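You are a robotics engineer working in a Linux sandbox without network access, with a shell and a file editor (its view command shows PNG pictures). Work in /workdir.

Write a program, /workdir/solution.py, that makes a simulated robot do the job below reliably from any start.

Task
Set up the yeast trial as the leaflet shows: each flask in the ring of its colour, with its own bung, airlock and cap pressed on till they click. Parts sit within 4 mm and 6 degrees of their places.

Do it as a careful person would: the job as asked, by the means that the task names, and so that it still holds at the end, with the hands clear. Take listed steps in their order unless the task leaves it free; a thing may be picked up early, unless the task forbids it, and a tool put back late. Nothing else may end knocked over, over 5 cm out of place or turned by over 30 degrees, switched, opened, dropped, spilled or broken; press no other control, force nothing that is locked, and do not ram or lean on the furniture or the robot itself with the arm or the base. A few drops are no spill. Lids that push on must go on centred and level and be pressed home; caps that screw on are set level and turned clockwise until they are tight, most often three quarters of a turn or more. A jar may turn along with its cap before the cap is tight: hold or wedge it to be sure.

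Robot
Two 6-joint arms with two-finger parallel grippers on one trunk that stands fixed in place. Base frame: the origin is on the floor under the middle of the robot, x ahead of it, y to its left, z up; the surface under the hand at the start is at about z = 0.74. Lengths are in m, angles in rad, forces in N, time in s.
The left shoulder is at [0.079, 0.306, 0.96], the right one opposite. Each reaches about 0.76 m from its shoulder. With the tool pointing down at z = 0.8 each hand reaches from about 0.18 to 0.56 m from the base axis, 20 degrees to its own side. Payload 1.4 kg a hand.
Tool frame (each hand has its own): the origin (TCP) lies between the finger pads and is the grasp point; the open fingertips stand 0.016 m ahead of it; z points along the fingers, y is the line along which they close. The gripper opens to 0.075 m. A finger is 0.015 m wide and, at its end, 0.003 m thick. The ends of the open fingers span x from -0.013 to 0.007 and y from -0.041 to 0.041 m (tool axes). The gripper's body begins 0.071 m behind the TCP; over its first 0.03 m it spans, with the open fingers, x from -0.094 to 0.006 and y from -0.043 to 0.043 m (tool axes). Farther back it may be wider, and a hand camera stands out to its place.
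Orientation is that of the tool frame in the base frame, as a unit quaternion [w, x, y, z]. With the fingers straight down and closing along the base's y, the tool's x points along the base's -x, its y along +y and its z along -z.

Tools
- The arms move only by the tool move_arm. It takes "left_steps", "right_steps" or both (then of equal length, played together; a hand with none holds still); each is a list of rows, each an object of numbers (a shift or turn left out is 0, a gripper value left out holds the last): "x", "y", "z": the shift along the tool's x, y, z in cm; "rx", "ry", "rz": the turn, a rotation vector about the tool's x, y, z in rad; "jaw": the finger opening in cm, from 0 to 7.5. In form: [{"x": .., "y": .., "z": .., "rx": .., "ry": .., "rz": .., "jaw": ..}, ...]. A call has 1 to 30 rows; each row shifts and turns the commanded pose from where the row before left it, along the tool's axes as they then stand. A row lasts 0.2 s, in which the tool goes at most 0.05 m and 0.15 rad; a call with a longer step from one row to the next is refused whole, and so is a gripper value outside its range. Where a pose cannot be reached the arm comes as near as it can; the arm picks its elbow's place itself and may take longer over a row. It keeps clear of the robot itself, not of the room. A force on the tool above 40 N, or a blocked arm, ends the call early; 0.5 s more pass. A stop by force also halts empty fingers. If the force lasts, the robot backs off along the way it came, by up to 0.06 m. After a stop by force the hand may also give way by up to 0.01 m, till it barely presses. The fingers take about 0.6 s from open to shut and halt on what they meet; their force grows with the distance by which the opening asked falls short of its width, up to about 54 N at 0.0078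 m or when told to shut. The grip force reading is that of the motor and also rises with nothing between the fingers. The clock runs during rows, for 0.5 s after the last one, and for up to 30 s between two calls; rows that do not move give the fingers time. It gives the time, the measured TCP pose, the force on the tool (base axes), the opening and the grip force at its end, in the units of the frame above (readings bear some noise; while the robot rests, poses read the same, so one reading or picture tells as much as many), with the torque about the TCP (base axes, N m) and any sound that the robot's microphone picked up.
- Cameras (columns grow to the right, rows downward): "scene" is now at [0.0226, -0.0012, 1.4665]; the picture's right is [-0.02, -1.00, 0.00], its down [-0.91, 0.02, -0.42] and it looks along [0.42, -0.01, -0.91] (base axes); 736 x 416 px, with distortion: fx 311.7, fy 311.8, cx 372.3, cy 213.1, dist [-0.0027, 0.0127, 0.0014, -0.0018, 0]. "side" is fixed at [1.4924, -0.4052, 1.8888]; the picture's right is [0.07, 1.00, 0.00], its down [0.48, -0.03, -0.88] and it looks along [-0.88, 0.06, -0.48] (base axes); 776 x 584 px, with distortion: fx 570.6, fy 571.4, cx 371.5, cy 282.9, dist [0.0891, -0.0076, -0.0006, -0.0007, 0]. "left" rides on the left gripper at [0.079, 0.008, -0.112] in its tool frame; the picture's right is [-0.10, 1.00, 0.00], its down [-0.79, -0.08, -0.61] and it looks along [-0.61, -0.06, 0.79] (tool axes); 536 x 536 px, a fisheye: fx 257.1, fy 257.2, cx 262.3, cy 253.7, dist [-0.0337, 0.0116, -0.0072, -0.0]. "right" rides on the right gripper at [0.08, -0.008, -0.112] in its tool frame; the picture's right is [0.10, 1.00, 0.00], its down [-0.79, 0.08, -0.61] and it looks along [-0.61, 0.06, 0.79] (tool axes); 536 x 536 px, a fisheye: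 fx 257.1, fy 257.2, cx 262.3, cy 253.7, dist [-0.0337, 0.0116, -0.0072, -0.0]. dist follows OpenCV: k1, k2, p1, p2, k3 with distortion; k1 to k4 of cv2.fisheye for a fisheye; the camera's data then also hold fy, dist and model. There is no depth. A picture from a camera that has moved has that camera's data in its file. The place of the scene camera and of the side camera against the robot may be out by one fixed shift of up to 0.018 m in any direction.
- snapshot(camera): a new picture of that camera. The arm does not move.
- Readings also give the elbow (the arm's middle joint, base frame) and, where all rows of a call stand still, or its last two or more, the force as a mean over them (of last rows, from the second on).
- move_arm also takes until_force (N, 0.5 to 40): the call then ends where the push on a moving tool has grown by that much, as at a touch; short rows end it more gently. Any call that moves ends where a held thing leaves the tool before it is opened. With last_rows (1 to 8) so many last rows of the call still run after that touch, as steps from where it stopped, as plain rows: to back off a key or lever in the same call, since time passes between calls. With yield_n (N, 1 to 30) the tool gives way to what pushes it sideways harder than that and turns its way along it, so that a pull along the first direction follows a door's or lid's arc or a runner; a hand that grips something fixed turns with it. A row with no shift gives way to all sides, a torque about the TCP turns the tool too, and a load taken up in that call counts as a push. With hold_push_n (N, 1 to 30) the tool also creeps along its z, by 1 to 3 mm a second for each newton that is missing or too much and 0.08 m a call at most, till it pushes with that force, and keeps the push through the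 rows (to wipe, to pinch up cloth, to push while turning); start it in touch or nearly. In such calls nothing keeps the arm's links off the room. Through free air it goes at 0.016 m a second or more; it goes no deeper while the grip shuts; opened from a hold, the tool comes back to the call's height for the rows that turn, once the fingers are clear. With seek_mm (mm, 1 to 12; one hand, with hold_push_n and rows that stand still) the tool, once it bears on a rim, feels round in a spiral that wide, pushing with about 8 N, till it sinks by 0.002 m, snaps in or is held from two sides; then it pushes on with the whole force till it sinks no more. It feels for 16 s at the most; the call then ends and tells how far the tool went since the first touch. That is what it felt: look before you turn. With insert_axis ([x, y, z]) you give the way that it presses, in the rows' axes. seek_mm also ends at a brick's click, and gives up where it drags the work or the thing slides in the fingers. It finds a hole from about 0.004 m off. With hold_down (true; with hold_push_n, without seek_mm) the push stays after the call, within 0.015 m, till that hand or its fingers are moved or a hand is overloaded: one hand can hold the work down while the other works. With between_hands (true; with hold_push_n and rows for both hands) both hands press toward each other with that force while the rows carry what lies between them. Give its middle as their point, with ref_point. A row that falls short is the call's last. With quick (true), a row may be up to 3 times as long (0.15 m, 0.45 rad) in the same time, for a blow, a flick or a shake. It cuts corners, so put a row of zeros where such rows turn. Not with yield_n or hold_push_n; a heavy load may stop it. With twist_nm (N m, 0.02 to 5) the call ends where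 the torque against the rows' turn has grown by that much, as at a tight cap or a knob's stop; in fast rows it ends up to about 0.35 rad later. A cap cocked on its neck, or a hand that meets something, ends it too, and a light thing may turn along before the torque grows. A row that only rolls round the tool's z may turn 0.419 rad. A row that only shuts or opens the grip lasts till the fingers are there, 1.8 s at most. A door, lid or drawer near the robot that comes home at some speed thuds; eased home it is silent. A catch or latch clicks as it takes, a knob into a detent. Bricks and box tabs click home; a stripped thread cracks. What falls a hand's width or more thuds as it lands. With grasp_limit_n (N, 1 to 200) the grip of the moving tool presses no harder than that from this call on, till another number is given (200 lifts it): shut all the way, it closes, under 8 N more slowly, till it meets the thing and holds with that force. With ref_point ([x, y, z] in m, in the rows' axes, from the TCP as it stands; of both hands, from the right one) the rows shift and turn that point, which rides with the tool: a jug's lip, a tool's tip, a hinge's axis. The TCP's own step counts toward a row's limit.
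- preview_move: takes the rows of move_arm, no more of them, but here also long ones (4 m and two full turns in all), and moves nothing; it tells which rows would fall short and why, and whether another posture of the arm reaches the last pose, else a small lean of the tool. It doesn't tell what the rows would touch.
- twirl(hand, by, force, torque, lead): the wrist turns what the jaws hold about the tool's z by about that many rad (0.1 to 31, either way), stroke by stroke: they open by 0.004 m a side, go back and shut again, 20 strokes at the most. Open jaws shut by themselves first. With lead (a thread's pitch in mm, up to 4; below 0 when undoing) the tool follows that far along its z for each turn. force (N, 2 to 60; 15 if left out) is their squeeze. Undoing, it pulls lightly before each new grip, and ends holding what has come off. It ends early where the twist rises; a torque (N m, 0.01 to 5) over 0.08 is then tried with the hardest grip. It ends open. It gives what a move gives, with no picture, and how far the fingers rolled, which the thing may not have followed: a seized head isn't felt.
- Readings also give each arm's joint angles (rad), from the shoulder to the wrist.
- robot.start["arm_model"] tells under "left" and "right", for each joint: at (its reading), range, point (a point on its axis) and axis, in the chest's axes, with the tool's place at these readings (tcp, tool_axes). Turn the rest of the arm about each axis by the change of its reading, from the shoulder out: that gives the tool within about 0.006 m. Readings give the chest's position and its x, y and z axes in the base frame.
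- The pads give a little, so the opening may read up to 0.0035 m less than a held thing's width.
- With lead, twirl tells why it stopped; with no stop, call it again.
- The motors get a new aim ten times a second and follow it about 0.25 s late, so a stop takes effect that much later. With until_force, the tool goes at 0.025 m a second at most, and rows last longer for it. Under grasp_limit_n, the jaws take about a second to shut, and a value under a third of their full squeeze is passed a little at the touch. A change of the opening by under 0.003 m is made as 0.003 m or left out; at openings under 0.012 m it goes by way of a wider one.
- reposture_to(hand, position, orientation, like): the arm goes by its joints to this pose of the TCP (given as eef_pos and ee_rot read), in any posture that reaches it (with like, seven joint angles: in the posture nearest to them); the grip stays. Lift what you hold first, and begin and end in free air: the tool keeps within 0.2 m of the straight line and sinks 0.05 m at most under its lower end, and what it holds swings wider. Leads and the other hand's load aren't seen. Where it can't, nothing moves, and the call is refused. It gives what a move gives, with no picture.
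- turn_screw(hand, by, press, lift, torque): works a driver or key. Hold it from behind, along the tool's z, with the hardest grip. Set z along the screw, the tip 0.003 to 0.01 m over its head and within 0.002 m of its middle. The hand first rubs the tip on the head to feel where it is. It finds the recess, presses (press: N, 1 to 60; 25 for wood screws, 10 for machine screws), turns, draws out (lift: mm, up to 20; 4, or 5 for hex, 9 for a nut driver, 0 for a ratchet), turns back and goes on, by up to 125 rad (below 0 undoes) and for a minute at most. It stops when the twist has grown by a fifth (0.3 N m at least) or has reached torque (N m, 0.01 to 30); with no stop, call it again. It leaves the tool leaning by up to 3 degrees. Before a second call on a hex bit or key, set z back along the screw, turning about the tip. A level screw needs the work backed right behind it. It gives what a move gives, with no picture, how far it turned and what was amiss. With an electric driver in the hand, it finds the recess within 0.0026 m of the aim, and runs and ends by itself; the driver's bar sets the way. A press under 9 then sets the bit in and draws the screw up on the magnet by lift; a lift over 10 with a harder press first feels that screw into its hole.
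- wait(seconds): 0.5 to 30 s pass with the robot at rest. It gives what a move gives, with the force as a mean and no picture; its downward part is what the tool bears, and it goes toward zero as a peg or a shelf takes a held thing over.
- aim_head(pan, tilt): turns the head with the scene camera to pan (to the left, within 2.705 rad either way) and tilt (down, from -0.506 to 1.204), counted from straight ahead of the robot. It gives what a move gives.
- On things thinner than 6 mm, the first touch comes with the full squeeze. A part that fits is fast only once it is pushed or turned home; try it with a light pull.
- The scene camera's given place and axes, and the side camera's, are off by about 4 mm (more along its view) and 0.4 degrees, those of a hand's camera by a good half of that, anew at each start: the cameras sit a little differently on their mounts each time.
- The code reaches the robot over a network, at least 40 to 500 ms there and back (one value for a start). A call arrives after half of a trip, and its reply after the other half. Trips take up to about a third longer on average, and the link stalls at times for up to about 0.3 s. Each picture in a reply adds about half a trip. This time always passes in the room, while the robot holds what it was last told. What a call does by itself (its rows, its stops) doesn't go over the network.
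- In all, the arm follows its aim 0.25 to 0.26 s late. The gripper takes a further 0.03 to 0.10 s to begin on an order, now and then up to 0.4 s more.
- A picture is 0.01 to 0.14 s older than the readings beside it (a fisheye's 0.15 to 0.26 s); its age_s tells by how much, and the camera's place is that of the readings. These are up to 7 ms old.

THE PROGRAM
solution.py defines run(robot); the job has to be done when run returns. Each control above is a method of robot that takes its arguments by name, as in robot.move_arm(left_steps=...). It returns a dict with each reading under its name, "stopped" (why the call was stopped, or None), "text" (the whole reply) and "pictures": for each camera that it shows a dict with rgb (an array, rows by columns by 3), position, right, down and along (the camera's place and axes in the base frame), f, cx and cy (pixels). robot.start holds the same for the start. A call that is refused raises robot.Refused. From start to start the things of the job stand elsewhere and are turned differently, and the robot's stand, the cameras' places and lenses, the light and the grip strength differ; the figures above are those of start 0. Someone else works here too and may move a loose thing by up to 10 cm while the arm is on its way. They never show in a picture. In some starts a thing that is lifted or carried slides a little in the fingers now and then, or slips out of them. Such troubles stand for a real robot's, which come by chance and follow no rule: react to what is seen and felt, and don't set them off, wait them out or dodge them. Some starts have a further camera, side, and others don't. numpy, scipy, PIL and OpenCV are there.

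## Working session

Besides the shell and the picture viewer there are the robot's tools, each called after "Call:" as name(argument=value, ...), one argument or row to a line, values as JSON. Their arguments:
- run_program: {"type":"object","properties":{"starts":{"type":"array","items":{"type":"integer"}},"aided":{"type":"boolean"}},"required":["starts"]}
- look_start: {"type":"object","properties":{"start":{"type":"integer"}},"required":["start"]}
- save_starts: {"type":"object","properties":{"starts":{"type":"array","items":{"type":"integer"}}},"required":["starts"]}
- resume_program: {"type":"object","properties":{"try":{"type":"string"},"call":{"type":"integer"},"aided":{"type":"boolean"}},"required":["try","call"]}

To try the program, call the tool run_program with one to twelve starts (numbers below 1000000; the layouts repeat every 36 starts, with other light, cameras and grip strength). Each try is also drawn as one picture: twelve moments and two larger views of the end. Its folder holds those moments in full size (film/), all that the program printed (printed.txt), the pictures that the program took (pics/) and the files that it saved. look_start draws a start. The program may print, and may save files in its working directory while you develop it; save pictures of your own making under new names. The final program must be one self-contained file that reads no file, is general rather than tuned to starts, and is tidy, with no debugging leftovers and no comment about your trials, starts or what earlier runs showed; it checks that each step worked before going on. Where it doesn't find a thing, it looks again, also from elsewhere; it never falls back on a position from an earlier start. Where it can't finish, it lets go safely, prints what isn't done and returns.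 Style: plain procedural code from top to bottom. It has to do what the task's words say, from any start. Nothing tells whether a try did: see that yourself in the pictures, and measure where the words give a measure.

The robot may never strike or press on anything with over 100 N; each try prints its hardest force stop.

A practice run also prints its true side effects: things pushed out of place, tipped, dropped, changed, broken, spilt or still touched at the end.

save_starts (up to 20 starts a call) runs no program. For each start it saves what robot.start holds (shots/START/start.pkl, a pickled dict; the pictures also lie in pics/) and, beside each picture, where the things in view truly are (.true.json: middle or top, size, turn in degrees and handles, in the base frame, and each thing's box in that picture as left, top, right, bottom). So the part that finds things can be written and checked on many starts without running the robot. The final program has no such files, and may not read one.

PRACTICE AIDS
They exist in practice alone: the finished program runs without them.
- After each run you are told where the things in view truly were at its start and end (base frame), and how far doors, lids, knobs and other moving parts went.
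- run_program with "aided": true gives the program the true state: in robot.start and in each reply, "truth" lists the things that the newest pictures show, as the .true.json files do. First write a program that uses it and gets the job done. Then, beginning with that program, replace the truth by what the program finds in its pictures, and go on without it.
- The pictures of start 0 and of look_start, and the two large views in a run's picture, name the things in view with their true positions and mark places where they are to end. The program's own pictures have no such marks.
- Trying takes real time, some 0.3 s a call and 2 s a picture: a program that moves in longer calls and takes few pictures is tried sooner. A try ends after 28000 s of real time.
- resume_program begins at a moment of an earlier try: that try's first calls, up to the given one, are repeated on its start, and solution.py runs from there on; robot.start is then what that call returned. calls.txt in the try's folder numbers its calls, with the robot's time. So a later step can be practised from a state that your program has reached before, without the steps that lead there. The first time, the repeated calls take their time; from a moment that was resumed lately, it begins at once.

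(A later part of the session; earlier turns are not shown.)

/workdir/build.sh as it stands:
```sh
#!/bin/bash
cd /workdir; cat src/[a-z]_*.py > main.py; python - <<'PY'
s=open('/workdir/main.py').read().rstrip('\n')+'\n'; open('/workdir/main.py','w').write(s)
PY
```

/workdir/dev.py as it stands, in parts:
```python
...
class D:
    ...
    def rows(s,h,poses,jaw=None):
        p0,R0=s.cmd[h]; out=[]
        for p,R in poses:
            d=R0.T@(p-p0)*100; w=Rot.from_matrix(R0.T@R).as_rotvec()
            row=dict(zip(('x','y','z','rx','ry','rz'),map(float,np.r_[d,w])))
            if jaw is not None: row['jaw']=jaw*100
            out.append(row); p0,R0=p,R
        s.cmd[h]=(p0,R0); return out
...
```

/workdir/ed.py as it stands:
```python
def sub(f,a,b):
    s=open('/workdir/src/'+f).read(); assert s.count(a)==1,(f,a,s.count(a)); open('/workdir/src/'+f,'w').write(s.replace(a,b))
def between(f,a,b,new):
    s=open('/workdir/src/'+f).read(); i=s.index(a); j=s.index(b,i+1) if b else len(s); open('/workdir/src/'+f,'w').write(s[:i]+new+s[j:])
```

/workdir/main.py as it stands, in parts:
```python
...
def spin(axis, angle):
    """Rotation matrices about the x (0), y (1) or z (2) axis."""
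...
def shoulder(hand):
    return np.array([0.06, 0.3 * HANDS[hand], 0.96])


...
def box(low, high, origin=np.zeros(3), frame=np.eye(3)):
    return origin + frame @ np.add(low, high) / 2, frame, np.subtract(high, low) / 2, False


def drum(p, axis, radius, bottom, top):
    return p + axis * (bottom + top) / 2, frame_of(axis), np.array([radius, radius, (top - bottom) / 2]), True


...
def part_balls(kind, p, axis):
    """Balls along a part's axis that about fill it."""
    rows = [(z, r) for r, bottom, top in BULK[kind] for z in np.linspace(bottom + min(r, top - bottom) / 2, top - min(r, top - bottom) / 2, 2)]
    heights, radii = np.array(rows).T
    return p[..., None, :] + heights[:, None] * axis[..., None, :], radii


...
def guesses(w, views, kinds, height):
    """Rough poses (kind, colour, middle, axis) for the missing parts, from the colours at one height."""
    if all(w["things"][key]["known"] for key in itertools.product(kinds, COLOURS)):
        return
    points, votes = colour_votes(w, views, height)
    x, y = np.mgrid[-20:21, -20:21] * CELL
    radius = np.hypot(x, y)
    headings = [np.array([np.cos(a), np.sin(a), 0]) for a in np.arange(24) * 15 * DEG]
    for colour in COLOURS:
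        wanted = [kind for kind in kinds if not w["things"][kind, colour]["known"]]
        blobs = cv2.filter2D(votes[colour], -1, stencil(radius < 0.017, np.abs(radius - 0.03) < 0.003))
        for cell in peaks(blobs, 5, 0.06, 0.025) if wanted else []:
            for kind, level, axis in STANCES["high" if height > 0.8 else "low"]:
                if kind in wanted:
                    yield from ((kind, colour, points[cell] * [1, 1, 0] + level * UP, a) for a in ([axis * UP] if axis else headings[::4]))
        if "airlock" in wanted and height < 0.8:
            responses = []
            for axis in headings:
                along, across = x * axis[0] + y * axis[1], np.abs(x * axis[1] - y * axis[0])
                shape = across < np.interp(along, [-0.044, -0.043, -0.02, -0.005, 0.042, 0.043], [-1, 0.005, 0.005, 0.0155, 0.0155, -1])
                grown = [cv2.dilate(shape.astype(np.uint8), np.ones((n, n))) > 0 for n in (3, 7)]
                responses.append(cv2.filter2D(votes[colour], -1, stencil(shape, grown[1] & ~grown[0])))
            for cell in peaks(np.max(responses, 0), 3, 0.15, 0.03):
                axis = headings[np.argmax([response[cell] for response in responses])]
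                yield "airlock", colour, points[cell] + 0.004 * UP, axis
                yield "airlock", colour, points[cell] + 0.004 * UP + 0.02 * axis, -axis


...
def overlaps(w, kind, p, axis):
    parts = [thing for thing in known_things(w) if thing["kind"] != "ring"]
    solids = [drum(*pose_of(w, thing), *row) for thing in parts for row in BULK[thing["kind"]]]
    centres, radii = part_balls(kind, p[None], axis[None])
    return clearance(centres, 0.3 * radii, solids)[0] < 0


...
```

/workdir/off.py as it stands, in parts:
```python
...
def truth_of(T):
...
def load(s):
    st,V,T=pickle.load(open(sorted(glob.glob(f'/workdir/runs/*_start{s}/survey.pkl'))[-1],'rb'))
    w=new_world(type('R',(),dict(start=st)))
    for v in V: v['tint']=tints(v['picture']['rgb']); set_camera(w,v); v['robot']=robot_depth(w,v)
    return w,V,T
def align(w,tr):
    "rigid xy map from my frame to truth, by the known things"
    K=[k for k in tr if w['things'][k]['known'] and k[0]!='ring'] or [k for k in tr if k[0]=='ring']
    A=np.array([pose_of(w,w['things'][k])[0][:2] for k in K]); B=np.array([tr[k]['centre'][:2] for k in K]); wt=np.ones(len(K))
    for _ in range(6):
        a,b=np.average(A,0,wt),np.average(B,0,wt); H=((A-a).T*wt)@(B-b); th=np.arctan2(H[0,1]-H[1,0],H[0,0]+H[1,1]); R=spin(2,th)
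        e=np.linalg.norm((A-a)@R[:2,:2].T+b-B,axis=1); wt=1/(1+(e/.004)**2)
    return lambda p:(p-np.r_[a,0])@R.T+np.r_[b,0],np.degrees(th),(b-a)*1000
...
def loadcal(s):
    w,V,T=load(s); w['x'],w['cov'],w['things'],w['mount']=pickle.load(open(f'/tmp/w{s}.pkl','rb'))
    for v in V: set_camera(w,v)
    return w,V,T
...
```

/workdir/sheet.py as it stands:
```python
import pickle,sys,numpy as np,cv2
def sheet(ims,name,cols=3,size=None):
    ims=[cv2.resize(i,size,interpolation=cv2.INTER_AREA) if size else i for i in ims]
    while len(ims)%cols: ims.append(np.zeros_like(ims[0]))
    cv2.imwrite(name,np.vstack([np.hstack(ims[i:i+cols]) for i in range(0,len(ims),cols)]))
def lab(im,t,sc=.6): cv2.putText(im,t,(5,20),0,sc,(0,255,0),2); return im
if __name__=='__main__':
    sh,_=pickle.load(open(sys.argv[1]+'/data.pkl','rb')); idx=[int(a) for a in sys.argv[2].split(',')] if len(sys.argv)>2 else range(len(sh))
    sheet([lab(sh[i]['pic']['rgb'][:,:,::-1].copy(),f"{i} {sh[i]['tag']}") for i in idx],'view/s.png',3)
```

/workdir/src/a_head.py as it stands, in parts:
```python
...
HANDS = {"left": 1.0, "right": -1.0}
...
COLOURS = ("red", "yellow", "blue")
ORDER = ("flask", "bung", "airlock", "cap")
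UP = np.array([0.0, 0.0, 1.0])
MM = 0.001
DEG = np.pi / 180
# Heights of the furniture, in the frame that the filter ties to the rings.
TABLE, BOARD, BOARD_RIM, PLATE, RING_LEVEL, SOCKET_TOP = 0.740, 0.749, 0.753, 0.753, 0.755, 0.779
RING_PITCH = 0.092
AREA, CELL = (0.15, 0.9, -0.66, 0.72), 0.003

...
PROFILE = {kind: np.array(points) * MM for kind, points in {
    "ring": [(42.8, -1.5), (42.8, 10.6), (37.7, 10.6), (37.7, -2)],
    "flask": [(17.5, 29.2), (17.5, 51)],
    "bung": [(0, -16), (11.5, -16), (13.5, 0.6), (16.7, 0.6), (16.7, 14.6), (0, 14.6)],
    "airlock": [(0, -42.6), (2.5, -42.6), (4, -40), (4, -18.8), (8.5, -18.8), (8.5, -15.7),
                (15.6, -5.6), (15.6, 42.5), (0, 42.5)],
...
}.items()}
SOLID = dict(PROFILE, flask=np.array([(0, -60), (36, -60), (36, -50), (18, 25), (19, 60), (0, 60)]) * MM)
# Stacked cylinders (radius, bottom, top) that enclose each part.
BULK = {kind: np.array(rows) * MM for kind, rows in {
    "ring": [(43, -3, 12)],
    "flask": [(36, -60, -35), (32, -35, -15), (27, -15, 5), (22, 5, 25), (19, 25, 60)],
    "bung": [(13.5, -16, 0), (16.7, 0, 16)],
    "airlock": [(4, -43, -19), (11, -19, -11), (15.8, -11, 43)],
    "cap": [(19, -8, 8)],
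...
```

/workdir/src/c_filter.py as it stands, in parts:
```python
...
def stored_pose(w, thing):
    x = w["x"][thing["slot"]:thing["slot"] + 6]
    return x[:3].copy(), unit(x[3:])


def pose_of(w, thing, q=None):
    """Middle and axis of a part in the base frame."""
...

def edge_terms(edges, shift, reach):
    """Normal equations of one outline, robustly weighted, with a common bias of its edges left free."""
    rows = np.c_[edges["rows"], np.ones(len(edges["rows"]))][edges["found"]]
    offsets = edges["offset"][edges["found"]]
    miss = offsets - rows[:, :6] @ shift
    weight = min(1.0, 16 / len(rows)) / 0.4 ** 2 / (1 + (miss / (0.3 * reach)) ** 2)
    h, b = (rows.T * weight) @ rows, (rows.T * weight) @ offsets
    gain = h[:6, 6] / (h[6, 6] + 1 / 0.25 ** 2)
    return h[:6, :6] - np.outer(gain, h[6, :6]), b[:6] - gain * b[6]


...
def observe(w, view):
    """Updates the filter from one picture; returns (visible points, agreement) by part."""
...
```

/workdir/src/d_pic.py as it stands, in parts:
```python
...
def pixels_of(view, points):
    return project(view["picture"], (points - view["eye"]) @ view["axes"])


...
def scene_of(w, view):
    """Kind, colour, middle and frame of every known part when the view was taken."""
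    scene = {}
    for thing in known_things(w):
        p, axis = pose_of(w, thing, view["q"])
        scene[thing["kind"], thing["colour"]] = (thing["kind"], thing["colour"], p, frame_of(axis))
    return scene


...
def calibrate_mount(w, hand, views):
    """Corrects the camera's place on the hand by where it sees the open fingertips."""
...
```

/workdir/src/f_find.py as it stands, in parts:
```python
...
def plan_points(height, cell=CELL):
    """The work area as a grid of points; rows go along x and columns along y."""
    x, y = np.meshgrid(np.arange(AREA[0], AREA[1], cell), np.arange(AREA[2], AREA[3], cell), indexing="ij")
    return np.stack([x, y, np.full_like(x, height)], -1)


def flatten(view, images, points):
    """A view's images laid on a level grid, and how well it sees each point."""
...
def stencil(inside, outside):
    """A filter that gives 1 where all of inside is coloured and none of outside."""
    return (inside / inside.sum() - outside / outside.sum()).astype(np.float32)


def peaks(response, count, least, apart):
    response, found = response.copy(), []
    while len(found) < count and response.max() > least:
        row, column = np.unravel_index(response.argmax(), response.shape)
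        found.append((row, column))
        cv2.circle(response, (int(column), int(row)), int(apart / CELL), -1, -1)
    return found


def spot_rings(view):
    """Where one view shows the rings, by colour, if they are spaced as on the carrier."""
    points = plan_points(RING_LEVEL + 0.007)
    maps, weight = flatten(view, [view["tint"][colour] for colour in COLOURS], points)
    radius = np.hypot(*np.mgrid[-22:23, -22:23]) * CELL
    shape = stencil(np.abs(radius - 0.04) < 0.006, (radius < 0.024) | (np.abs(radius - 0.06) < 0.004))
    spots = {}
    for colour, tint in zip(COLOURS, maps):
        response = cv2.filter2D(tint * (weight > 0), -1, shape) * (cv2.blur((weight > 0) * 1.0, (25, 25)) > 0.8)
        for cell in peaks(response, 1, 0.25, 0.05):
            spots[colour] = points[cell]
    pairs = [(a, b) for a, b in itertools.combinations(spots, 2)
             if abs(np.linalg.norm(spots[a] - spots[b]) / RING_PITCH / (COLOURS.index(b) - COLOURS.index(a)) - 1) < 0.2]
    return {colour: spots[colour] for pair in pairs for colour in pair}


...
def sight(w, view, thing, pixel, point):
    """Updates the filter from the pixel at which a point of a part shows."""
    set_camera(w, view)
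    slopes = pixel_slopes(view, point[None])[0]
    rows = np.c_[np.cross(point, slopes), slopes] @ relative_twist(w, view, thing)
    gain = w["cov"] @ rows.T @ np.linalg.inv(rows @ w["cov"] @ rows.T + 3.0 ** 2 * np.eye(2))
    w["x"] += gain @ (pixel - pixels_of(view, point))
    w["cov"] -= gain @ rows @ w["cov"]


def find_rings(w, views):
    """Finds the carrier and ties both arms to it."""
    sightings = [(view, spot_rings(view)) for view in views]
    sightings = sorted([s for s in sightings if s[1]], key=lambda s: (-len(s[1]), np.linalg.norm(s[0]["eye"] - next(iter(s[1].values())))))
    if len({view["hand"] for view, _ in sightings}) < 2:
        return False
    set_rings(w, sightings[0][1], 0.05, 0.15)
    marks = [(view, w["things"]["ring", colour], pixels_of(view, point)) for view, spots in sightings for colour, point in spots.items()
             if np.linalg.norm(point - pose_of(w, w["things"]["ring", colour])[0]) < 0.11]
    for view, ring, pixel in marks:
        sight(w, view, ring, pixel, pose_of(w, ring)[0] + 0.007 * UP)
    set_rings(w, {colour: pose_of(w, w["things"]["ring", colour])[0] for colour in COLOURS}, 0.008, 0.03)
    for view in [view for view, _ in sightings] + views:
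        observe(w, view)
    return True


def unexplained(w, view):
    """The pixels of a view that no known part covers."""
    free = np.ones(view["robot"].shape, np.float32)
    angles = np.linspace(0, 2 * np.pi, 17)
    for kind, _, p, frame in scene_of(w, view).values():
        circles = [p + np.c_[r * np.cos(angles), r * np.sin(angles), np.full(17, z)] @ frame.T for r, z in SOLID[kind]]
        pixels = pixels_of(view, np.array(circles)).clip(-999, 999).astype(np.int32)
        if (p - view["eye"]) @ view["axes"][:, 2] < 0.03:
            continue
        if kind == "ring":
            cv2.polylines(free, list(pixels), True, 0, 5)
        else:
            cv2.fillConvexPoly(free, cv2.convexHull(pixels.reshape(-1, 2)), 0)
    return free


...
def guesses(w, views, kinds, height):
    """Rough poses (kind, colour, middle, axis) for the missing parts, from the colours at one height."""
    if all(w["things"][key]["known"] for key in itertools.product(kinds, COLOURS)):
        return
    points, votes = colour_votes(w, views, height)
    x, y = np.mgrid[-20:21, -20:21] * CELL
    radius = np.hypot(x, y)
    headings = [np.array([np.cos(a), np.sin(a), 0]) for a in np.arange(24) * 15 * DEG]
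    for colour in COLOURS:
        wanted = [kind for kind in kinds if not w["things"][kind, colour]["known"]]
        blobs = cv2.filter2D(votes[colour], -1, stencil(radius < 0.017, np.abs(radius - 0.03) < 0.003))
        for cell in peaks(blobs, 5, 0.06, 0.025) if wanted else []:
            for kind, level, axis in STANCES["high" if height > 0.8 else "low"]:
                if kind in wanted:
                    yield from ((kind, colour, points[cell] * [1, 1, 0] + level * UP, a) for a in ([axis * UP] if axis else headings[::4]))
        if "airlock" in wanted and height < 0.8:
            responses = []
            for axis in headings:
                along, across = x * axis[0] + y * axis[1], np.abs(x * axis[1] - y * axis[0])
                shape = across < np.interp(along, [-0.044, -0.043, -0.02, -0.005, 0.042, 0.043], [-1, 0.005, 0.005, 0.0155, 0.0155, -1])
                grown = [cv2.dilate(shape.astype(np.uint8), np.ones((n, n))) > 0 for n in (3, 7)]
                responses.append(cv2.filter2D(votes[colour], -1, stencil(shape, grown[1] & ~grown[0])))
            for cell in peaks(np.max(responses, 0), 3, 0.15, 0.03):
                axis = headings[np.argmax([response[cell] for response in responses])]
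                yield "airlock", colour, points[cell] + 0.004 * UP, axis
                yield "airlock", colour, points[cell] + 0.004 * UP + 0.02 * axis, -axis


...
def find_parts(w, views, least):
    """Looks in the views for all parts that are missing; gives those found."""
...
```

View /workdir/view/s.png

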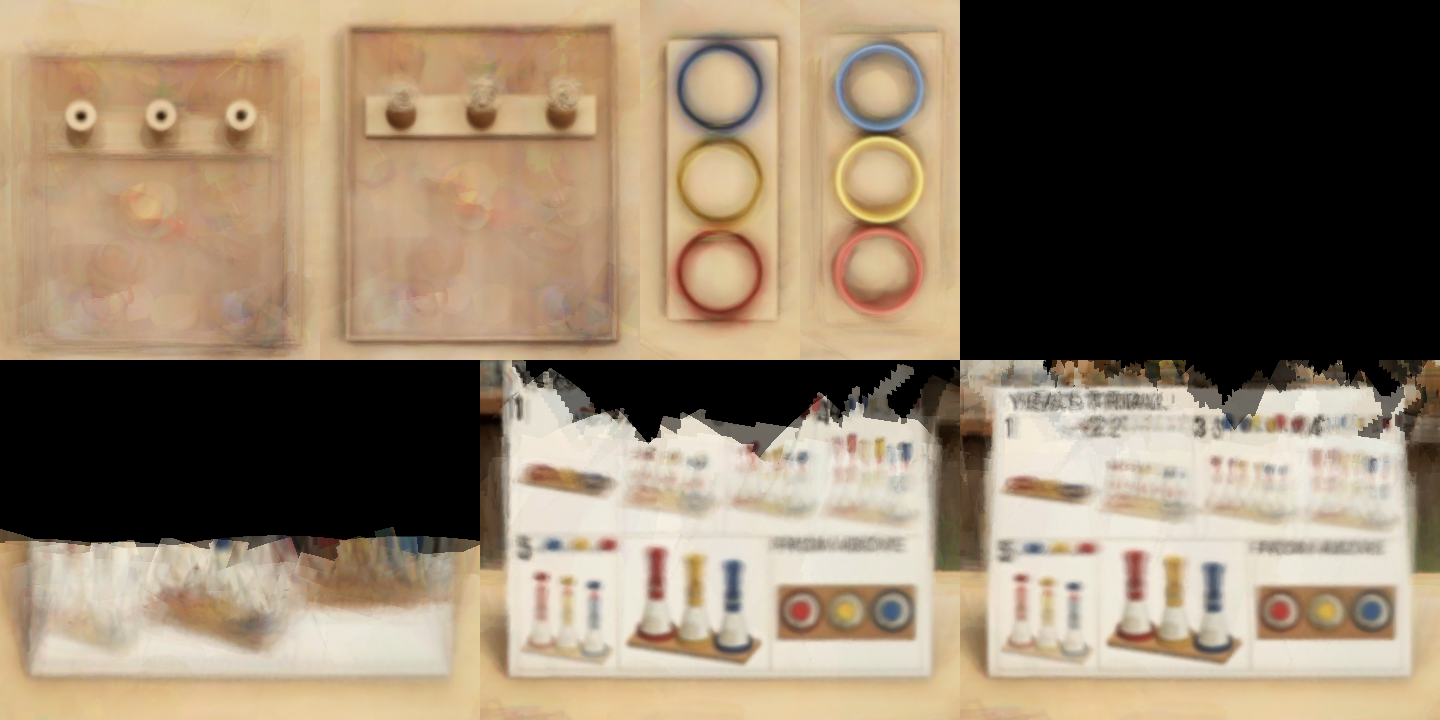

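```bash
cd /workdir; python - <<'EOF'
from ed import *
sub('c_filter.py','def edge_terms(','''def constrain(w, rows, miss, sigma):
    """A plain Kalman update."""
    gain = w["cov"] @ rows.T @ np.linalg.inv(rows @ w["cov"] @ rows.T + np.diag(np.ones(len(rows)) * sigma) ** 2)
    w["x"] += gain @ miss
    w["cov"] -= gain @ rows @ w["cov"]
    w["cov"] = (w["cov"] + w["cov"].T) / 2


def state_rows(w, thing):
    return np.eye(len(w["x"]))[thing["slot"]:thing["slot"] + 6]


def edge_terms(''')
between('f_find.py','    gain = w["cov"] @ rows.T','\n\ndef find_rings','    constrain(w, rows, pixel - pixels_of(view, point), 3.0)\n')
sub('a_head.py','"ring": [(43, -3, 12)]','"ring": [(43, -3, 14)]')
sub('a_head.py','SOLID = dict(PROFILE, flask=np.array([(0, -60), (36, -60), (36, -50), (18, 25), (19, 60), (0, 60)]) * MM)',
'SOLID = dict(PROFILE, flask=np.array([(0, -60), (36, -60), (36, -50), (18, 25), (19, 60), (0, 60)]) * MM,\n             socket=np.array([(0, -25), (15, -25), (15, 0), (0, 0)]) * MM)')
sub('a_head.py','RING_PITCH = 0.092\n','RING_PITCH, SOCKET_PITCH = 0.092, 0.08\nBOARD_HALF, LEAFLET_HALF, LEAFLET_LEAN = np.array([0.16, 0.135]), 0.21, 28 * DEG\n')
sub('d_pic.py','    scene = {}\n','    scene = {("socket", n): ("socket", n, p, np.eye(3)) for n, p in enumerate(w["sockets"])}\n')
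sub('f_find.py','''def unexplained(''','''def top_view(views, height):
    """The views merged into one picture from above, as logarithms of the colours."""
    points = plan_points(height, FINE_CELL)
    total, weights = 0, 1e-3
    for view in views:
        level = np.log(view["picture"]["rgb"].astype(np.float32) + 8)
        (image,), weight = flatten(view, [level], points)
        usual = np.median(image[weight > 0][::50], 0).mean() if weight.any() else 0
        total, weights = total + (image - usual) * weight[..., None], weights + weight[..., None]
    return points, total / weights


def best_matches(points, image, shape, size, count):
    """Places and frames at which a pattern, given as inside and outside over (x, y), fits an image best."""
    grid = np.moveaxis(np.mgrid[-size:size + 1, -size:size + 1] * FINE_CELL, 0, -1)
    best, angles = np.full(image.shape, -9, np.float32), np.zeros(image.shape)
    for angle in np.arange(-24, 24.1, 1) * DEG:
        response = cv2.filter2D(image, -1, stencil(*shape(*np.moveaxis(grid @ spin(2, angle)[:2, :2], -1, 0))))
        best, angles = np.maximum(best, response), np.where(response > best, angle, angles)
    return [(points[cell], spin(2, angles[cell])) for cell in peaks(best, count, 0.02, 0.26 / FINE_CELL)]


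def socket_shape(x, y):
    radius = np.min([np.hypot(x, y + n * SOCKET_PITCH) for n in (-1, 0, 1)], 0)
    return np.abs(radius - 0.0105) < 0.003, (radius < 0.004) + 0.2 * (np.abs(radius - 0.019) < 0.002)


def board_shape(x, y):
    beyond = np.maximum(np.abs(x) - BOARD_HALF[0], np.abs(y) - BOARD_HALF[1])
    return np.abs(beyond - 0.007) < 0.003, np.abs(beyond + 0.001) < 0.003


def leaflet_shape(x, y):
    beyond = np.maximum(-x, np.abs(y) - LEAFLET_HALF)
    return (beyond < 0) & (x < 0.025), (np.abs(beyond - 0.014) < 0.012) & (x < 0.025)


def find_furniture(w, views):
    """Finds the boards, the socket rack and the leaflet, and notes what the hands must keep off."""
    points, image = top_view(views, BOARD_RIM)
    w["boards"] = best_matches(points, image[..., 1], board_shape, 110, 2)
    warmth = np.where(image.any(-1), image[..., 0] - image[..., 2], 0.3)
    points = plan_points(TABLE, FINE_CELL)
    leaflets = best_matches(points, -np.clip(warmth, 0, 0.3) - (points[..., 0] < 0.45).astype(np.float32), leaflet_shape, 122, 1)
    racks = best_matches(*(lambda p, top: (p, top[..., 1]))(*top_view(views, SOCKET_TOP)), socket_shape, 52, 1)
    w["sockets"] = [p + n * SOCKET_PITCH * frame[:, 1] for p, frame in racks for n in (-1, 0, 1)]
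    w["blocks"] = fixed_blocks() + [drum(p, UP, 0.0155, -0.03, 0) for p in w["sockets"]]
    w["blocks"] += [box((-0.021, -0.116, -0.04), (0.021, 0.116, RACK - SOCKET_TOP), *rack) for rack in racks]
    w["blocks"] += [box((0, -0.22, -0.02), (0.12, 0.22, 0.31), p + 0.008 * frame[:, 0], frame @ spin(1, LEAFLET_LEAN)) for p, frame in leaflets]
    for p, frame in w["boards"]:
        w["blocks"].append(box(np.r_[-BOARD_HALF, -0.03], np.r_[BOARD_HALF, BOARD - BOARD_RIM], p, frame))
        for edge in np.vstack([np.diag(BOARD_HALF - 0.002), -np.diag(BOARD_HALF - 0.002)]):
            half = np.where(edge == 0, BOARD_HALF, 0.0035)
            w["blocks"].append(box(np.r_[edge - half, -0.03], np.r_[edge + half, 0], p, frame))
    return len(w["boards"]) == 2 and bool(leaflets) and bool(racks)


def fixed_blocks():
    """The table, the robot's own stand, and what lies beyond the work area."""
    return [box((0.1, -1, 0.5), (1.2, 1, TABLE)), box((-0.4, -0.5, 0.77), (0.165, 0.5, 0.855)),
            box((0.1, -1, 0.5), (1.2, AREA[2] + 0.02, 0.89)), drum(np.array([-0.05, 0, 0.85]), UP, 0.06, 0, 0.7),
            *[drum(shoulder(hand), UP, 0.055, -0.11, 0.03) for hand in HANDS]]


def floor_at(w, p):
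    """Height of the board or the table under a point, and how far that surface stays level."""
    beyond = min([(np.abs((p - middle) @ frame)[:2] - BOARD_HALF).max() for middle, frame in w["boards"]], default=1)
    return (BOARD, -beyond - 0.005) if beyond < 0 else (TABLE, beyond)


def stand(w, thing, floor):
    """Tells the filter that a part stands level on a floor, if it looks so."""
    p, axis = stored_pose(w, thing)
    miss = floor - BULK[thing["kind"]][0, 1] - p[2]
    if abs(miss) < 0.007 and axis[2] > 0.985:
        constrain(w, state_rows(w, thing)[2:5], np.r_[miss, -axis[:2]], np.array([0.4 * MM, 0.4 * DEG, 0.4 * DEG]))


def stand_all(w, things):
    for thing in things:
        p = stored_pose(w, thing)[0]
        floor, level = floor_at(w, p)
        if level > (0.034 if thing["kind"] == "flask" else 0.02) and all(np.linalg.norm((p - s)[:2]) > 0.05 for s in w["sockets"]):
            stand(w, thing, floor)


def unexplained(''')
sub('f_find.py','int(apart / CELL), -1, -1)','int(apart), -9, -1)')
sub('f_find.py','0.25, 0.05)','0.25, 1)'); sub('f_find.py','0.06, 0.025)','0.06, 0.025 / CELL)'); sub('f_find.py','0.15, 0.03)','0.15, 0.02 / CELL)')
sub('a_head.py','AREA, CELL = (0.15, 0.9, -0.66, 0.72), 0.003','AREA, CELL, FINE_CELL = (0.15, 0.9, -0.66, 0.72), 0.003, 0.002')
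sub('a_head.py','TABLE, BOARD, BOARD_RIM, PLATE, RING_LEVEL, SOCKET_TOP = 0.740, 0.749, 0.753, 0.753, 0.755, 0.779','TABLE, BOARD, BOARD_RIM, PLATE, RING_LEVEL, RACK, SOCKET_TOP = 0.740, 0.749, 0.753, 0.753, 0.755, 0.756, 0.779')
sub('f_find.py','''        circles = [p''','''        circles = [p''')
EOF
./build.sh; cat > t2.py <<'EOF'
from off import *
for s in map(int,sys.argv[1:]):
    w,V,T=load(s); tr=truth_of(T)
    for h in HANDS: calibrate_mount(w,h,[v for v in V if v['hand']==h])
    find_rings(w,V); t0=time.time(); n=[]; find_furniture(w,V)
    for least in (.62,.5,.4):
        F=find_parts(w,V,least); n.append(len(F))
        if n[-1]: stand_all(w,F); [observe(w,v) for v in V]
    ok=find_furniture(w,V); t1=time.time()
    f,th,sh=align(w,tr); out=f'{s} {t1-t0:.0f}s {n}'
    for k in ORDER:
        out+=' | '
        for c in COLOURS:
            t=w['things'][k,c]
            if not t['known']: out+=' MISSING'; continue
            p,a=pose_of(w,t); e=(f(p)-tr[k,c]['centre'])*1000; ti=np.degrees(np.arccos(a[2]))
            out+=f" {t['score']*100:.0f}"+(f" {e.round().astype(int)}{ti:.0f}/{tr[k,c]['tilt']}" if abs(e).max()>3 or abs(ti-tr[k,c]['tilt'])>6 else '')
    al=sum([t or [] for t in T],[]); yaw=lambda F:np.degrees(np.arctan2(F[1,0],F[0,0]))+th; out+=f'\n    {ok}'
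    for p,F in w['boards']:
        b=min([t for t in al if t['name']=='parts board'],key=lambda t:np.linalg.norm(t['centre']-f(p))); out+=f" B{((f(p)-b['centre'])[:2]*1000).round()}{yaw(F)-b['yaw']-90:.0f}"
    b=[t for t in al if t['name']=='parts board' and t['size'][2]>.03][0]; out+=f" S{(((f(w['sockets'][1])-b['centre'])@spin(2,(b['yaw']+90)*DEG))[:2]*1000).round()}"
    b=[t for t in al if t['name']=='leaflet'][0]; L=w['blocks'][10]; p=L[0]-L[1]@[.06,0,.145]; out+=f" L{(((f(p)-b['centre'])@spin(2,(b['yaw']+90)*DEG))[:2]*1000).round()}{yaw(L[1])-b['yaw']-90:.0f}"
    K=[k for k in tr if k[0] in('cap','flask')]; A=np.array([f(pose_of(w,w['things'][k])[0])[:2] for k in K]); B=np.array([tr[k]['centre'][:2] for k in K]); out+=f" scale {np.sqrt(((A-A.mean(0))**2).sum()/((B-B.mean(0))**2).sum()):.4f} {th:.1f} {sh.round()}"
    print(out)
    pickle.dump((w['x'],w['cov'],w['things'],w['mount']),open(f'/tmp/w{s}.pkl','wb'))
EOF
export OPENBLAS_NUM_THREADS=1; python t2.py 0 1 2 3 4 5 > /tmp/o1 & python t2.py 6 7 8 9 10 11 > /tmp/o2; wait; cat /tmp/o1 /tmp/o2 | tr -s ' '
```

```text
0 30s [10, 2, 0] | 66 73 63 | 80 [-1 2 5]3/0 62 [0 1 5]3/0 59 [-1 2 5]99/75 | 81 86 78 | 71 75 73
 True B[-85. -86.]4 B[-87. 180.]3 S[65. -3.] L[-223. -143.]-1 scale 1.0049 0.3 [-3. -3.]
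1 29s [10, 2, 0] | 74 65 68 [0 3 2]1/0 | 80 73 75 | 73 75 64 | 80 80 76
 True B[-367. -109.]3 B[-367. 167.]3 S[66. -2.] L[-391. 15.]-11 scale 1.0051 0.0 [7. 2.]
2 25s [9, 3, 0] | 65 74 62 [-1 1 4]0/0 | 79 [-1 3 1]0/0 76 81 | 81 86 81 [ 1 -4 -4]93/92 | 77 [-1 -3 -4]3/0 75 [ 0 -2 -4]0/0 70 [ 3 -2 -5]1/0
 True B[-392. -222.]-2 B[-396. -105.]2 S[61. -3.] L[-369. 217.]-8 scale 1.0064 -0.2 [ 3. -4.]
3 24s [10, 2, 0] | 71 68 62 [1 2 4]2/1 | 82 82 80 [-1 2 4]2/0 | 91 84 88 | 80 [ 2 -2 -6]0/0 80 [ 3 -3 -7]0/0 85
 True B[-374. -202.]-2 B[-359. 63.]-7 S[61. -1.] L[-368. -61.]0 scale 1.0060 0.1 [6. 0.]
4 26s [11, 1, 0] | 67 70 66 [1 3 4]1/0 | 84 70 [-1 3 4]2/0 80 [-2 1 3]4/0 | 83 67 76 | 74 82 73
 True B[-364. 32.]-7 B[-376. -134.]-8 S[64. -3.] L[-418. 209.]1 scale 1.0065 -0.1 [-3. -5.]
5 29s [9, 2, 1] | 77 57 52 [1 2 4]1/0 | 67 74 [0 1 3]3/0 83 | 84 81 79 [ 1 -2 -3]82/82 | 76 74 84 [ 1 0 -4]0/0
 True B[-288. -97.]0 B[-281. -28.]-11 S[63. -1.] L[-360. 228.]1 scale 1.0040 0.3 [2. 3.]
6 21s [11, 1, 0] | 69 70 58 [1 2 3]0/0 | 80 80 [0 3 5]2/0 74 [-1 2 3]2/0 | 80 [ 1 -2 -5]90/90 83 75 [ 0 -1 -5]90/90 | 76 81 [ 2 -1 -6]0/0 83 [-1 -2 -5]0/0
 True B[-272. -87.]-3 B[-264. -243.]-4 S[62. -1.] L[-301. -62.]-1 scale 1.0050 -0.2 [ 7. -3.]
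7 31s [11, 0, 1] | 80 [ 1 2 -4]1/0 79 66 | 81 80 84 [ 2 1 -7]0/0 | 89 72 45 [ 2 31 1]102/90 | 84 66 78
 True B[-163. -67.]-2 B[-187. -7.]-4 S[64. -1.] L[-306. -654.]-1 scale 1.0030 0.3 [6. 2.]
8 29s [10, 2, 0] | 74 73 70 | 80 79 78 | 89 79 [-40 2 0]94/90 75 | 82 64 79
 True B[-290. -85.]-2 B[ -4. -84.]-2 S[62. -1.] L[-391. -546.]-4 scale 1.0032 0.1 [0. 1.]
9 29s [8, 4, 0] | 71 72 53 | 78 65 70 | 86 81 77 | 77 85 80
 True B[-377. -233.]-10 B[-379. 43.]-10 S[63. -1.] L[-375. -165.]5 scale 1.0049 0.4 [3. 6.]
10 21s [11, 1, 0] | 74 62 63 | 79 73 [-3 3 5]93/90 77 | 76 [ 1 -3 -6]91/90 72 64 [-2 -2 -3]95/95 | 76 74 [ 2 -2 -7]0/0 68 [ 0 -2 -6]0/0
 True B[-276. -122.]-2 B[-314. 9.]-1 S[61. -1.] L[-341. -267.]2 scale 1.0065 0.5 [-5. 2.]
11 25s [10, 2, 0] | 65 75 57 | 82 [-6 9 0]0/0 75 [ 3 3 -8]0/0 80 [ 1 1 -4]0/0 | 90 83 79 | 82 [-1 -1 -3]0/0 74 71 [ 0 -3 0]1/0
 True B[ -94. -157.]2 B[-75. -75.]10 S[63. -1.] L[-224. -343.]2 scale 1.0068 0.3 [-0. 8.]
```

```bash
cd /workdir; python - <<'EOF'
from ed import *
sub('f_find.py','''    w["boards"] = best_matches(points, image[..., 1], board_shape, 110, 2)
    warmth = np.where(image.any(-1), image[..., 0] - image[..., 2], 0.3)
    points = plan_points(TABLE, FINE_CELL)
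    leaflets = best_matches(points, -np.clip(warmth, 0, 0.3) - (points[..., 0] < 0.45).astype(np.float32), leaflet_shape, 122, 1)
    racks = best_matches(*(lambda p, top: (p, top[..., 1]))(*top_view(views, SOCKET_TOP)), socket_shape, 52, 1)
''','''    lines = np.clip(cv2.GaussianBlur(image[..., 1], (0, 0), 4) - image[..., 1], 0, 0.1)
    w["boards"] = best_matches(points, lines, board_shape, 110, 2)
    points, image = top_view(views, TABLE)
    white = np.clip(0.3 - image[..., 0] + image[..., 2], 0, 0.3) * (image[..., 2] > 0) * (points[..., 0] > 0.4)
    leaflets = best_matches(points, white.astype(np.float32), leaflet_shape, 122, 1)
    points, image = top_view(views, SOCKET_TOP)
    racks = best_matches(points, image[..., 1], socket_shape, 52, 1)
''')
sub('f_find.py','return np.abs(beyond - 0.007) < 0.003, np.abs(beyond + 0.001) < 0.003','return np.abs(beyond) < 0.003, np.abs(np.abs(beyond) - 0.012) < 0.003')
sub('f_find.py','peaks(best, count, 0.02,','peaks(best, count, 0.015,')
sub('a_head.py','0.092, 0.08','0.0914, 0.08')
sub('off.py'.join(['../','']),'*.092*','*.0914*')
EOF
./build.sh; export OPENBLAS_NUM_THREADS=1; python t2.py 0 1 2 3 4 5 > /tmp/o1 & python t2.py 6 7 8 9 10 11 > /tmp/o2; wait; cat /tmp/o1 /tmp/o2 | tr -s ' '
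```

```text
0 26s [10, 2, 0] | 66 74 62 | 81 66 59 [-1 1 3]99/75 | 82 87 75 | 69 75 71
 True B[-7. 5.]0 B[-181. -356.]4 S[63. -3.] L[-79. -47.]-1 scale 1.0034 0.3 [-3. -3.]
1 28s [11, 1, 0] | 66 65 70 | 81 72 77 | 75 80 65 | 82 81 76
 True B[-4. 1.]-0 B[-6. -4.]-1 S[64. -2.] L[-81. -7.]-0 scale 1.0037 -0.0 [8. 2.]
2 27s [11, 1, 0] | 66 73 65 | 78 74 80 | 83 86 62 | 80 82 64
 True B[-5. -3.]0 B[-7. 4.]0 S[63. -2.] L[-81. -2.]0 scale 1.0050 0.0 [ 4. -4.]
3 25s [10, 2, 0] | 76 63 59 | 82 84 79 | 91 83 88 | 80 83 87
 True B[-9. 4.]0 B[-5. -3.]0 S[62. -1.] L[-83. -3.]0 scale 1.0034 0.1 [7. 0.]
4 23s [11, 1, 0] | 68 70 66 | 84 70 80 | 82 70 80 | 78 82 73
 True B[-8. 3.]1 B[-5. -3.]-0 S[63. -1.] L[-80. 2.]-0 scale 1.0056 -0.1 [-3. -5.]
5 22s [10, 2, 0] | 73 57 61 | 63 73 80 | 85 78 77 | 72 75 80
 True B[-4. 5.]0 B[-6. 2.]-1 S[64. -1.] L[-82. -2.]0 scale 1.0020 0.3 [2. 2.]
6 25s [11, 1, 0] | 68 67 63 | 69 81 73 | 78 81 72 | 69 77 79
 True B[-7. 2.]1 B[-56. 76.]-4 S[61. -1.] L[-83. -14.]-1 scale 1.0035 -0.2 [ 8. -3.]
7 27s [10, 2, 0] | 79 [ 1 1 -4]1/0 79 67 | 82 80 84 [ 2 0 -7]0/0 | 90 73 74 | 85 66 79
 True B[-7. 5.]1 B[-48. 260.]-2 S[63. -1.] L[-84. -0.]0 scale 1.0012 0.4 [7. 3.]
8 23s [10, 2, 0] | 71 71 66 | 81 80 73 | 88 81 [-40 2 0]94/90 74 | 84 67 80
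 True B[-72. -83.]-2 B[-61. 62.]-6 S[60. 1.] L[-83. -8.]-0 scale 1.0019 -0.0 [1. 0.]
9 25s [8, 4, 0] | 76 72 57 | 81 63 70 | 85 82 76 | 78 84 75
 True B[-8. 3.]0 B[-6. 3.]-1 S[62. -2.] L[-81. 4.]-1 scale 1.0025 0.4 [4. 5.]
10 22s [10, 2, 0] | 71 68 62 | 76 70 [-2 2 3]93/90 73 | 76 72 65 | 76 73 67
 True B[-5. -4.]-1 B[-4. 5.]0 S[64. -1.] L[-81. 1.]-1 scale 1.0041 0.5 [-4. 2.]
11 26s [10, 2, 0] | 66 72 58 | 81 [-3 1 -9]6/0 75 [ 3 2 -8]0/0 76 [ 0 0 -4]0/0 | 91 83 75 | 82 [-1 0 -3]0/0 77 70
 True B[-4. 4.]0 B[-71. 274.]1 S[64. -2.] L[-84. 3.]2 scale 1.0047 0.3 [1. 7.]
```

```bash
cd /workdir; python - <<'EOF'
from ed import *
sub('f_find.py','def top_view(views, height):','def top_view(w, views, height):')
sub('f_find.py','''        (image,), weight = flatten(view, [level], points)
''','''        (image, free), weight = flatten(view, [level, unexplained(w, view)], points)
        weight *= free + 0.001
''')
s=open('src/f_find.py').read().replace('top_view(views,','top_view(w, views,').replace('p + 0.008 * frame[:, 0]','p - 0.003 * frame[:, 0]'); open('src/f_find.py','w').write(s)
EOF
./build.sh; cat > t3.py <<'EOF'
from off import *
from sheet import *
ims=[]
for s in (0,6,8,11):
    w,V,T=loadcal(s); P,im=top_view(w,V,.75); L=im[...,1]
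    lines=np.clip(cv2.GaussianBlur(L,(0,0),3)-L,0,.1)
    ims+=[np.clip(np.exp(im)*150,0,255).astype(np.uint8)[300::-1,::-1,::-1],np.dstack([lines*2550]*3).astype(np.uint8)[300::-1,::-1]]
sheet(ims,'view/s.png',2)
EOF
python t3.py
```

```text
(no output)
```

View /workdir/view/s.png

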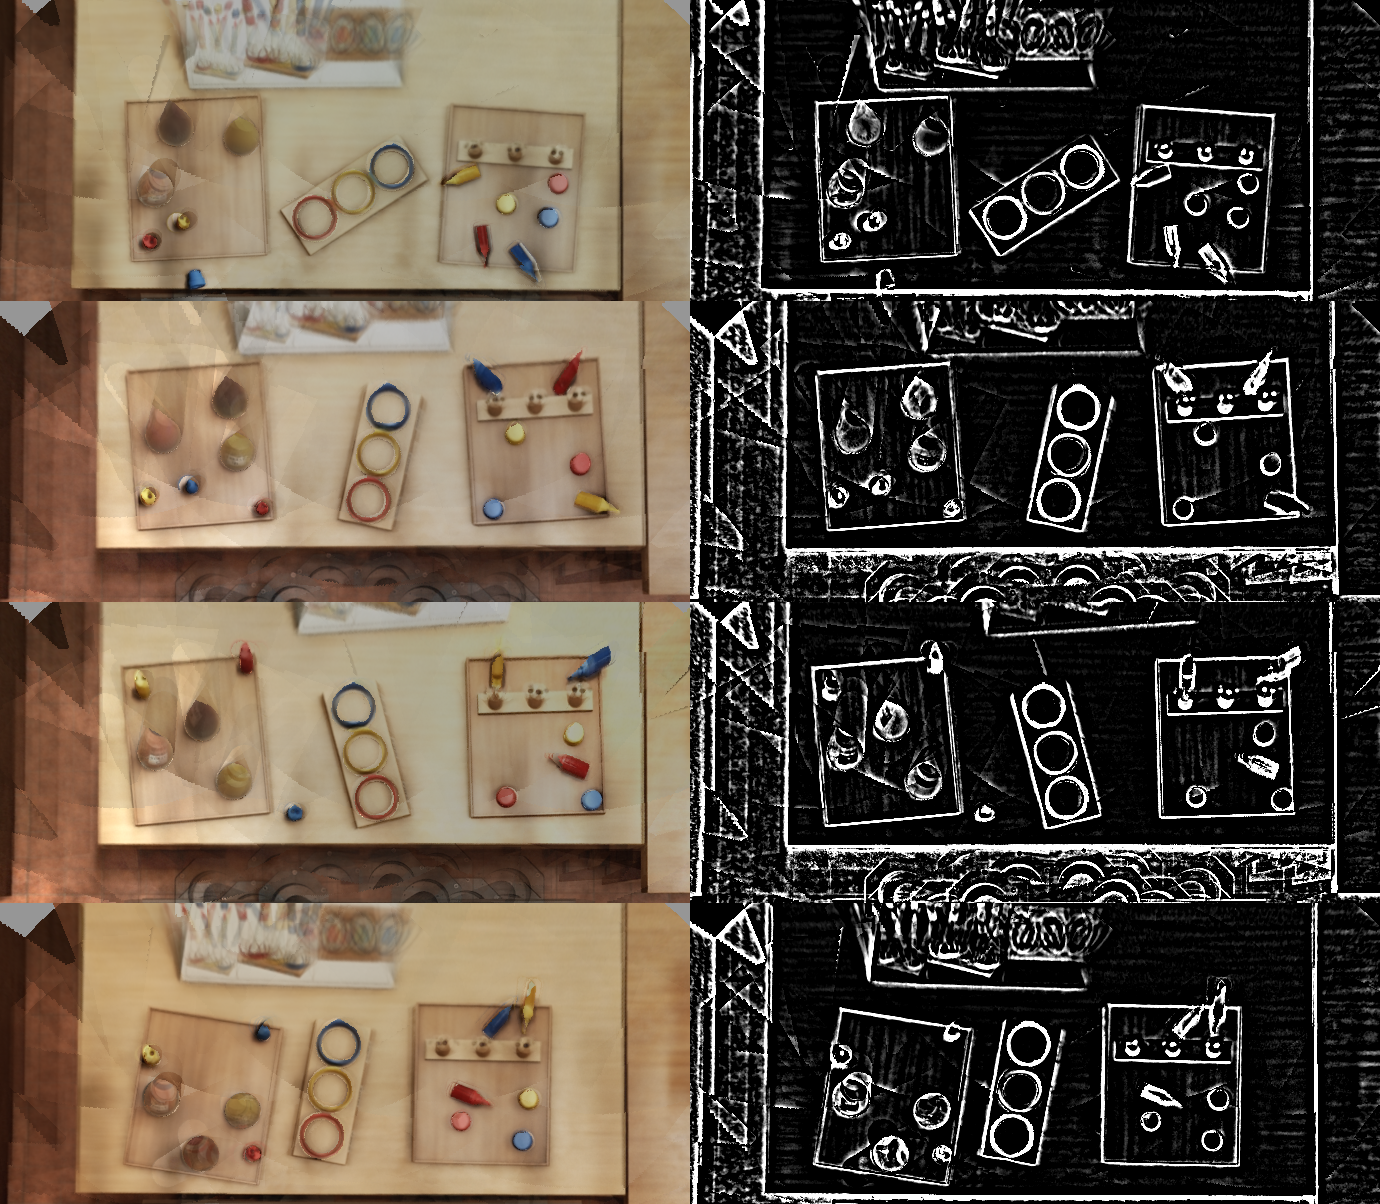

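```bash
cd /workdir; python - <<'EOF'
from ed import *
sub('f_find.py','''BOARD_HALF[1])
    return np.abs(beyond) <''','''BOARD_HALF[1]) + 0.003
    return np.abs(beyond) <''')
sub('f_find.py','(0, 0), 4) - image','(0, 0), 3) - image')
sub('f_find.py','''    centres, radii = part_balls(kind, p[None], axis[None])
''','''    solids += [drum(top, UP, 0.015, -0.03, 0) for top in w["sockets"] if axis[2] < 0.9]
    centres, radii = part_balls(kind, p[None], axis[None])
''')
sub('f_find.py','''                yield "airlock", colour, points[cell] + 0.004 * UP, axis
                yield "airlock", colour, points[cell] + 0.004 * UP + 0.02 * axis, -axis
''','''                for shift, sign in ((0, 1), (-0.012, 1), (0.015, -1), (0.03, -1)):
                    yield "airlock", colour, points[cell] + 0.004 * UP + shift * axis, sign * axis
''')
sub('f_find.py','peaks(np.max(responses, 0), 3,','peaks(np.max(responses, 0), 2,')
sub('a_head.py','0.0914, 0.08','0.091, 0.08')
EOF
./build.sh; export OPENBLAS_NUM_THREADS=1; python t2.py 0 1 2 3 4 5 > /tmp/o1 & python t2.py 6 7 8 9 10 11 > /tmp/o2; wait; cat /tmp/o1 /tmp/o2 | tr -s ' ' | paste - - | sed 's/[0-9][0-9] //g' | cut -c1-220; python -m cProfile -s cumtime t2.py 3 | grep main.py | head -14
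```

```text
0 26s [10, 2, 0] | | [-1 0 3]99/| | 71	 True B[-5. 3.]0 B[-6. 2.]0 S[64. -2.] L[-93. 4.]-1 scale 1.000.4 [-3. -2.]
1 24s [11, 1, 0] | | | | 77	 True B[-5. -3.]-0 B[-7. -2.]-1 S[65. 0.] L[-92. -3.]-0 scale 1.00-0.0 [9. 2.]
2 25s [11, 1, 0] | | | | 64	 True B[-7. -3.]0 B[-7. 8.]0 S[64. -2.] L[-93. -6.]0 scale 1.000.1 [ 4. -4.]
3 24s [11, 1, 0] | | | | 87	 True B[-8. 2.]0 B[-7. -1.]0 S[62. -1.] L[-95. -3.]0 scale 1.000.0 [8. 0.]
4 24s [11, 1, 0] | | | | 75	 True B[-7. -1.]-0 B[-8. 5.]1 S[63. -1.] L[-93. 2.]-0 scale 1.00-0.2 [-3. -5.]
5 24s [10, 2, 0] | | | | 78	 True B[-6. 4.]0 B[-8. 1.]0 S[64. -1.] L[-94. -2.]0 scale 1.000.2 [3. 2.]
6 24s [11, 1, 0] | | | | 80	 True B[-9. 2.]1 B[-8. 4.]-0 S[61. -1.] L[-96. 0.]-0 scale 1.00-0.2 [ 8. -3.]
7 25s [11, 1, 0] | | | | 80	 True B[-6. 3.]0 B[-6. -3.]0 S[62. -1.] L[-94. -2.]0 scale 0.990.5 [7. 3.]
8 29s [10, 2, 0] | | | [-3 1 -5]83/| 78	 True B[-8. 5.]-0 B[-8. 2.]-1 S[60. 0.] L[-95. -6.]-0 scale 1.00-0.1 [ 2. -0.]
9 29s [7, 5, 0] | | | | 74	 True B[-8. 3.]0 B[-7. 5.]-1 S[63. -2.] L[-93. -0.]-1 scale 1.000.3 [5. 5.]
24s [10, 2, 0] | | [-1 1 3]93/| | 68	 True B[-7. -2.]0 B[-6. 5.]0 S[64. -1.] L[-92. 3.]-1 scale 1.000.5 [-4. 2.]
26s [10, 2, 0] | | [-2 0 -9]5/0 [ 2 1 -8]0/0 [ 0 0 -5]0/0 | | 66	 True B[-6. 4.]0 B[ 143. -413.]1 S[64. -2.] L[-95. 1.]0 scale 1.000.3 [1. 7.]
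        3    0.009    0.003   18.277    6.092 main.py:1078(find_parts)
     6630    0.957    0.000   17.595    0.003 main.py:515(find_edges)
      192    0.088    0.000   16.009    0.083 main.py:1049(fit_guess)
        2    0.009    0.004    9.593    4.797 main.py:943(find_furniture)
       64    0.135    0.002    6.456    0.101 main.py:333(observe)
      198    0.717    0.004    5.300    0.027 main.py:823(flatten)
     6630    1.822    0.000    5.178    0.001 main.py:467(outline)
        6    0.562    0.094    4.905    0.818 main.py:905(top_view)
        6    0.312    0.052    4.673    0.779 main.py:918(best_matches)
    38036    0.759    0.000    4.595    0.000 main.py:382(pixels_of)
    38036    2.341    0.000    3.836    0.000 main.py:374(project)
        1    0.003    0.003    2.462    2.462 main.py:888(find_rings)
     6420    0.984    0.000    2.368    0.000 main.py:550(search_edges)
      201    0.011    0.000    2.215    0.011 main.py:1021(guesses)
```

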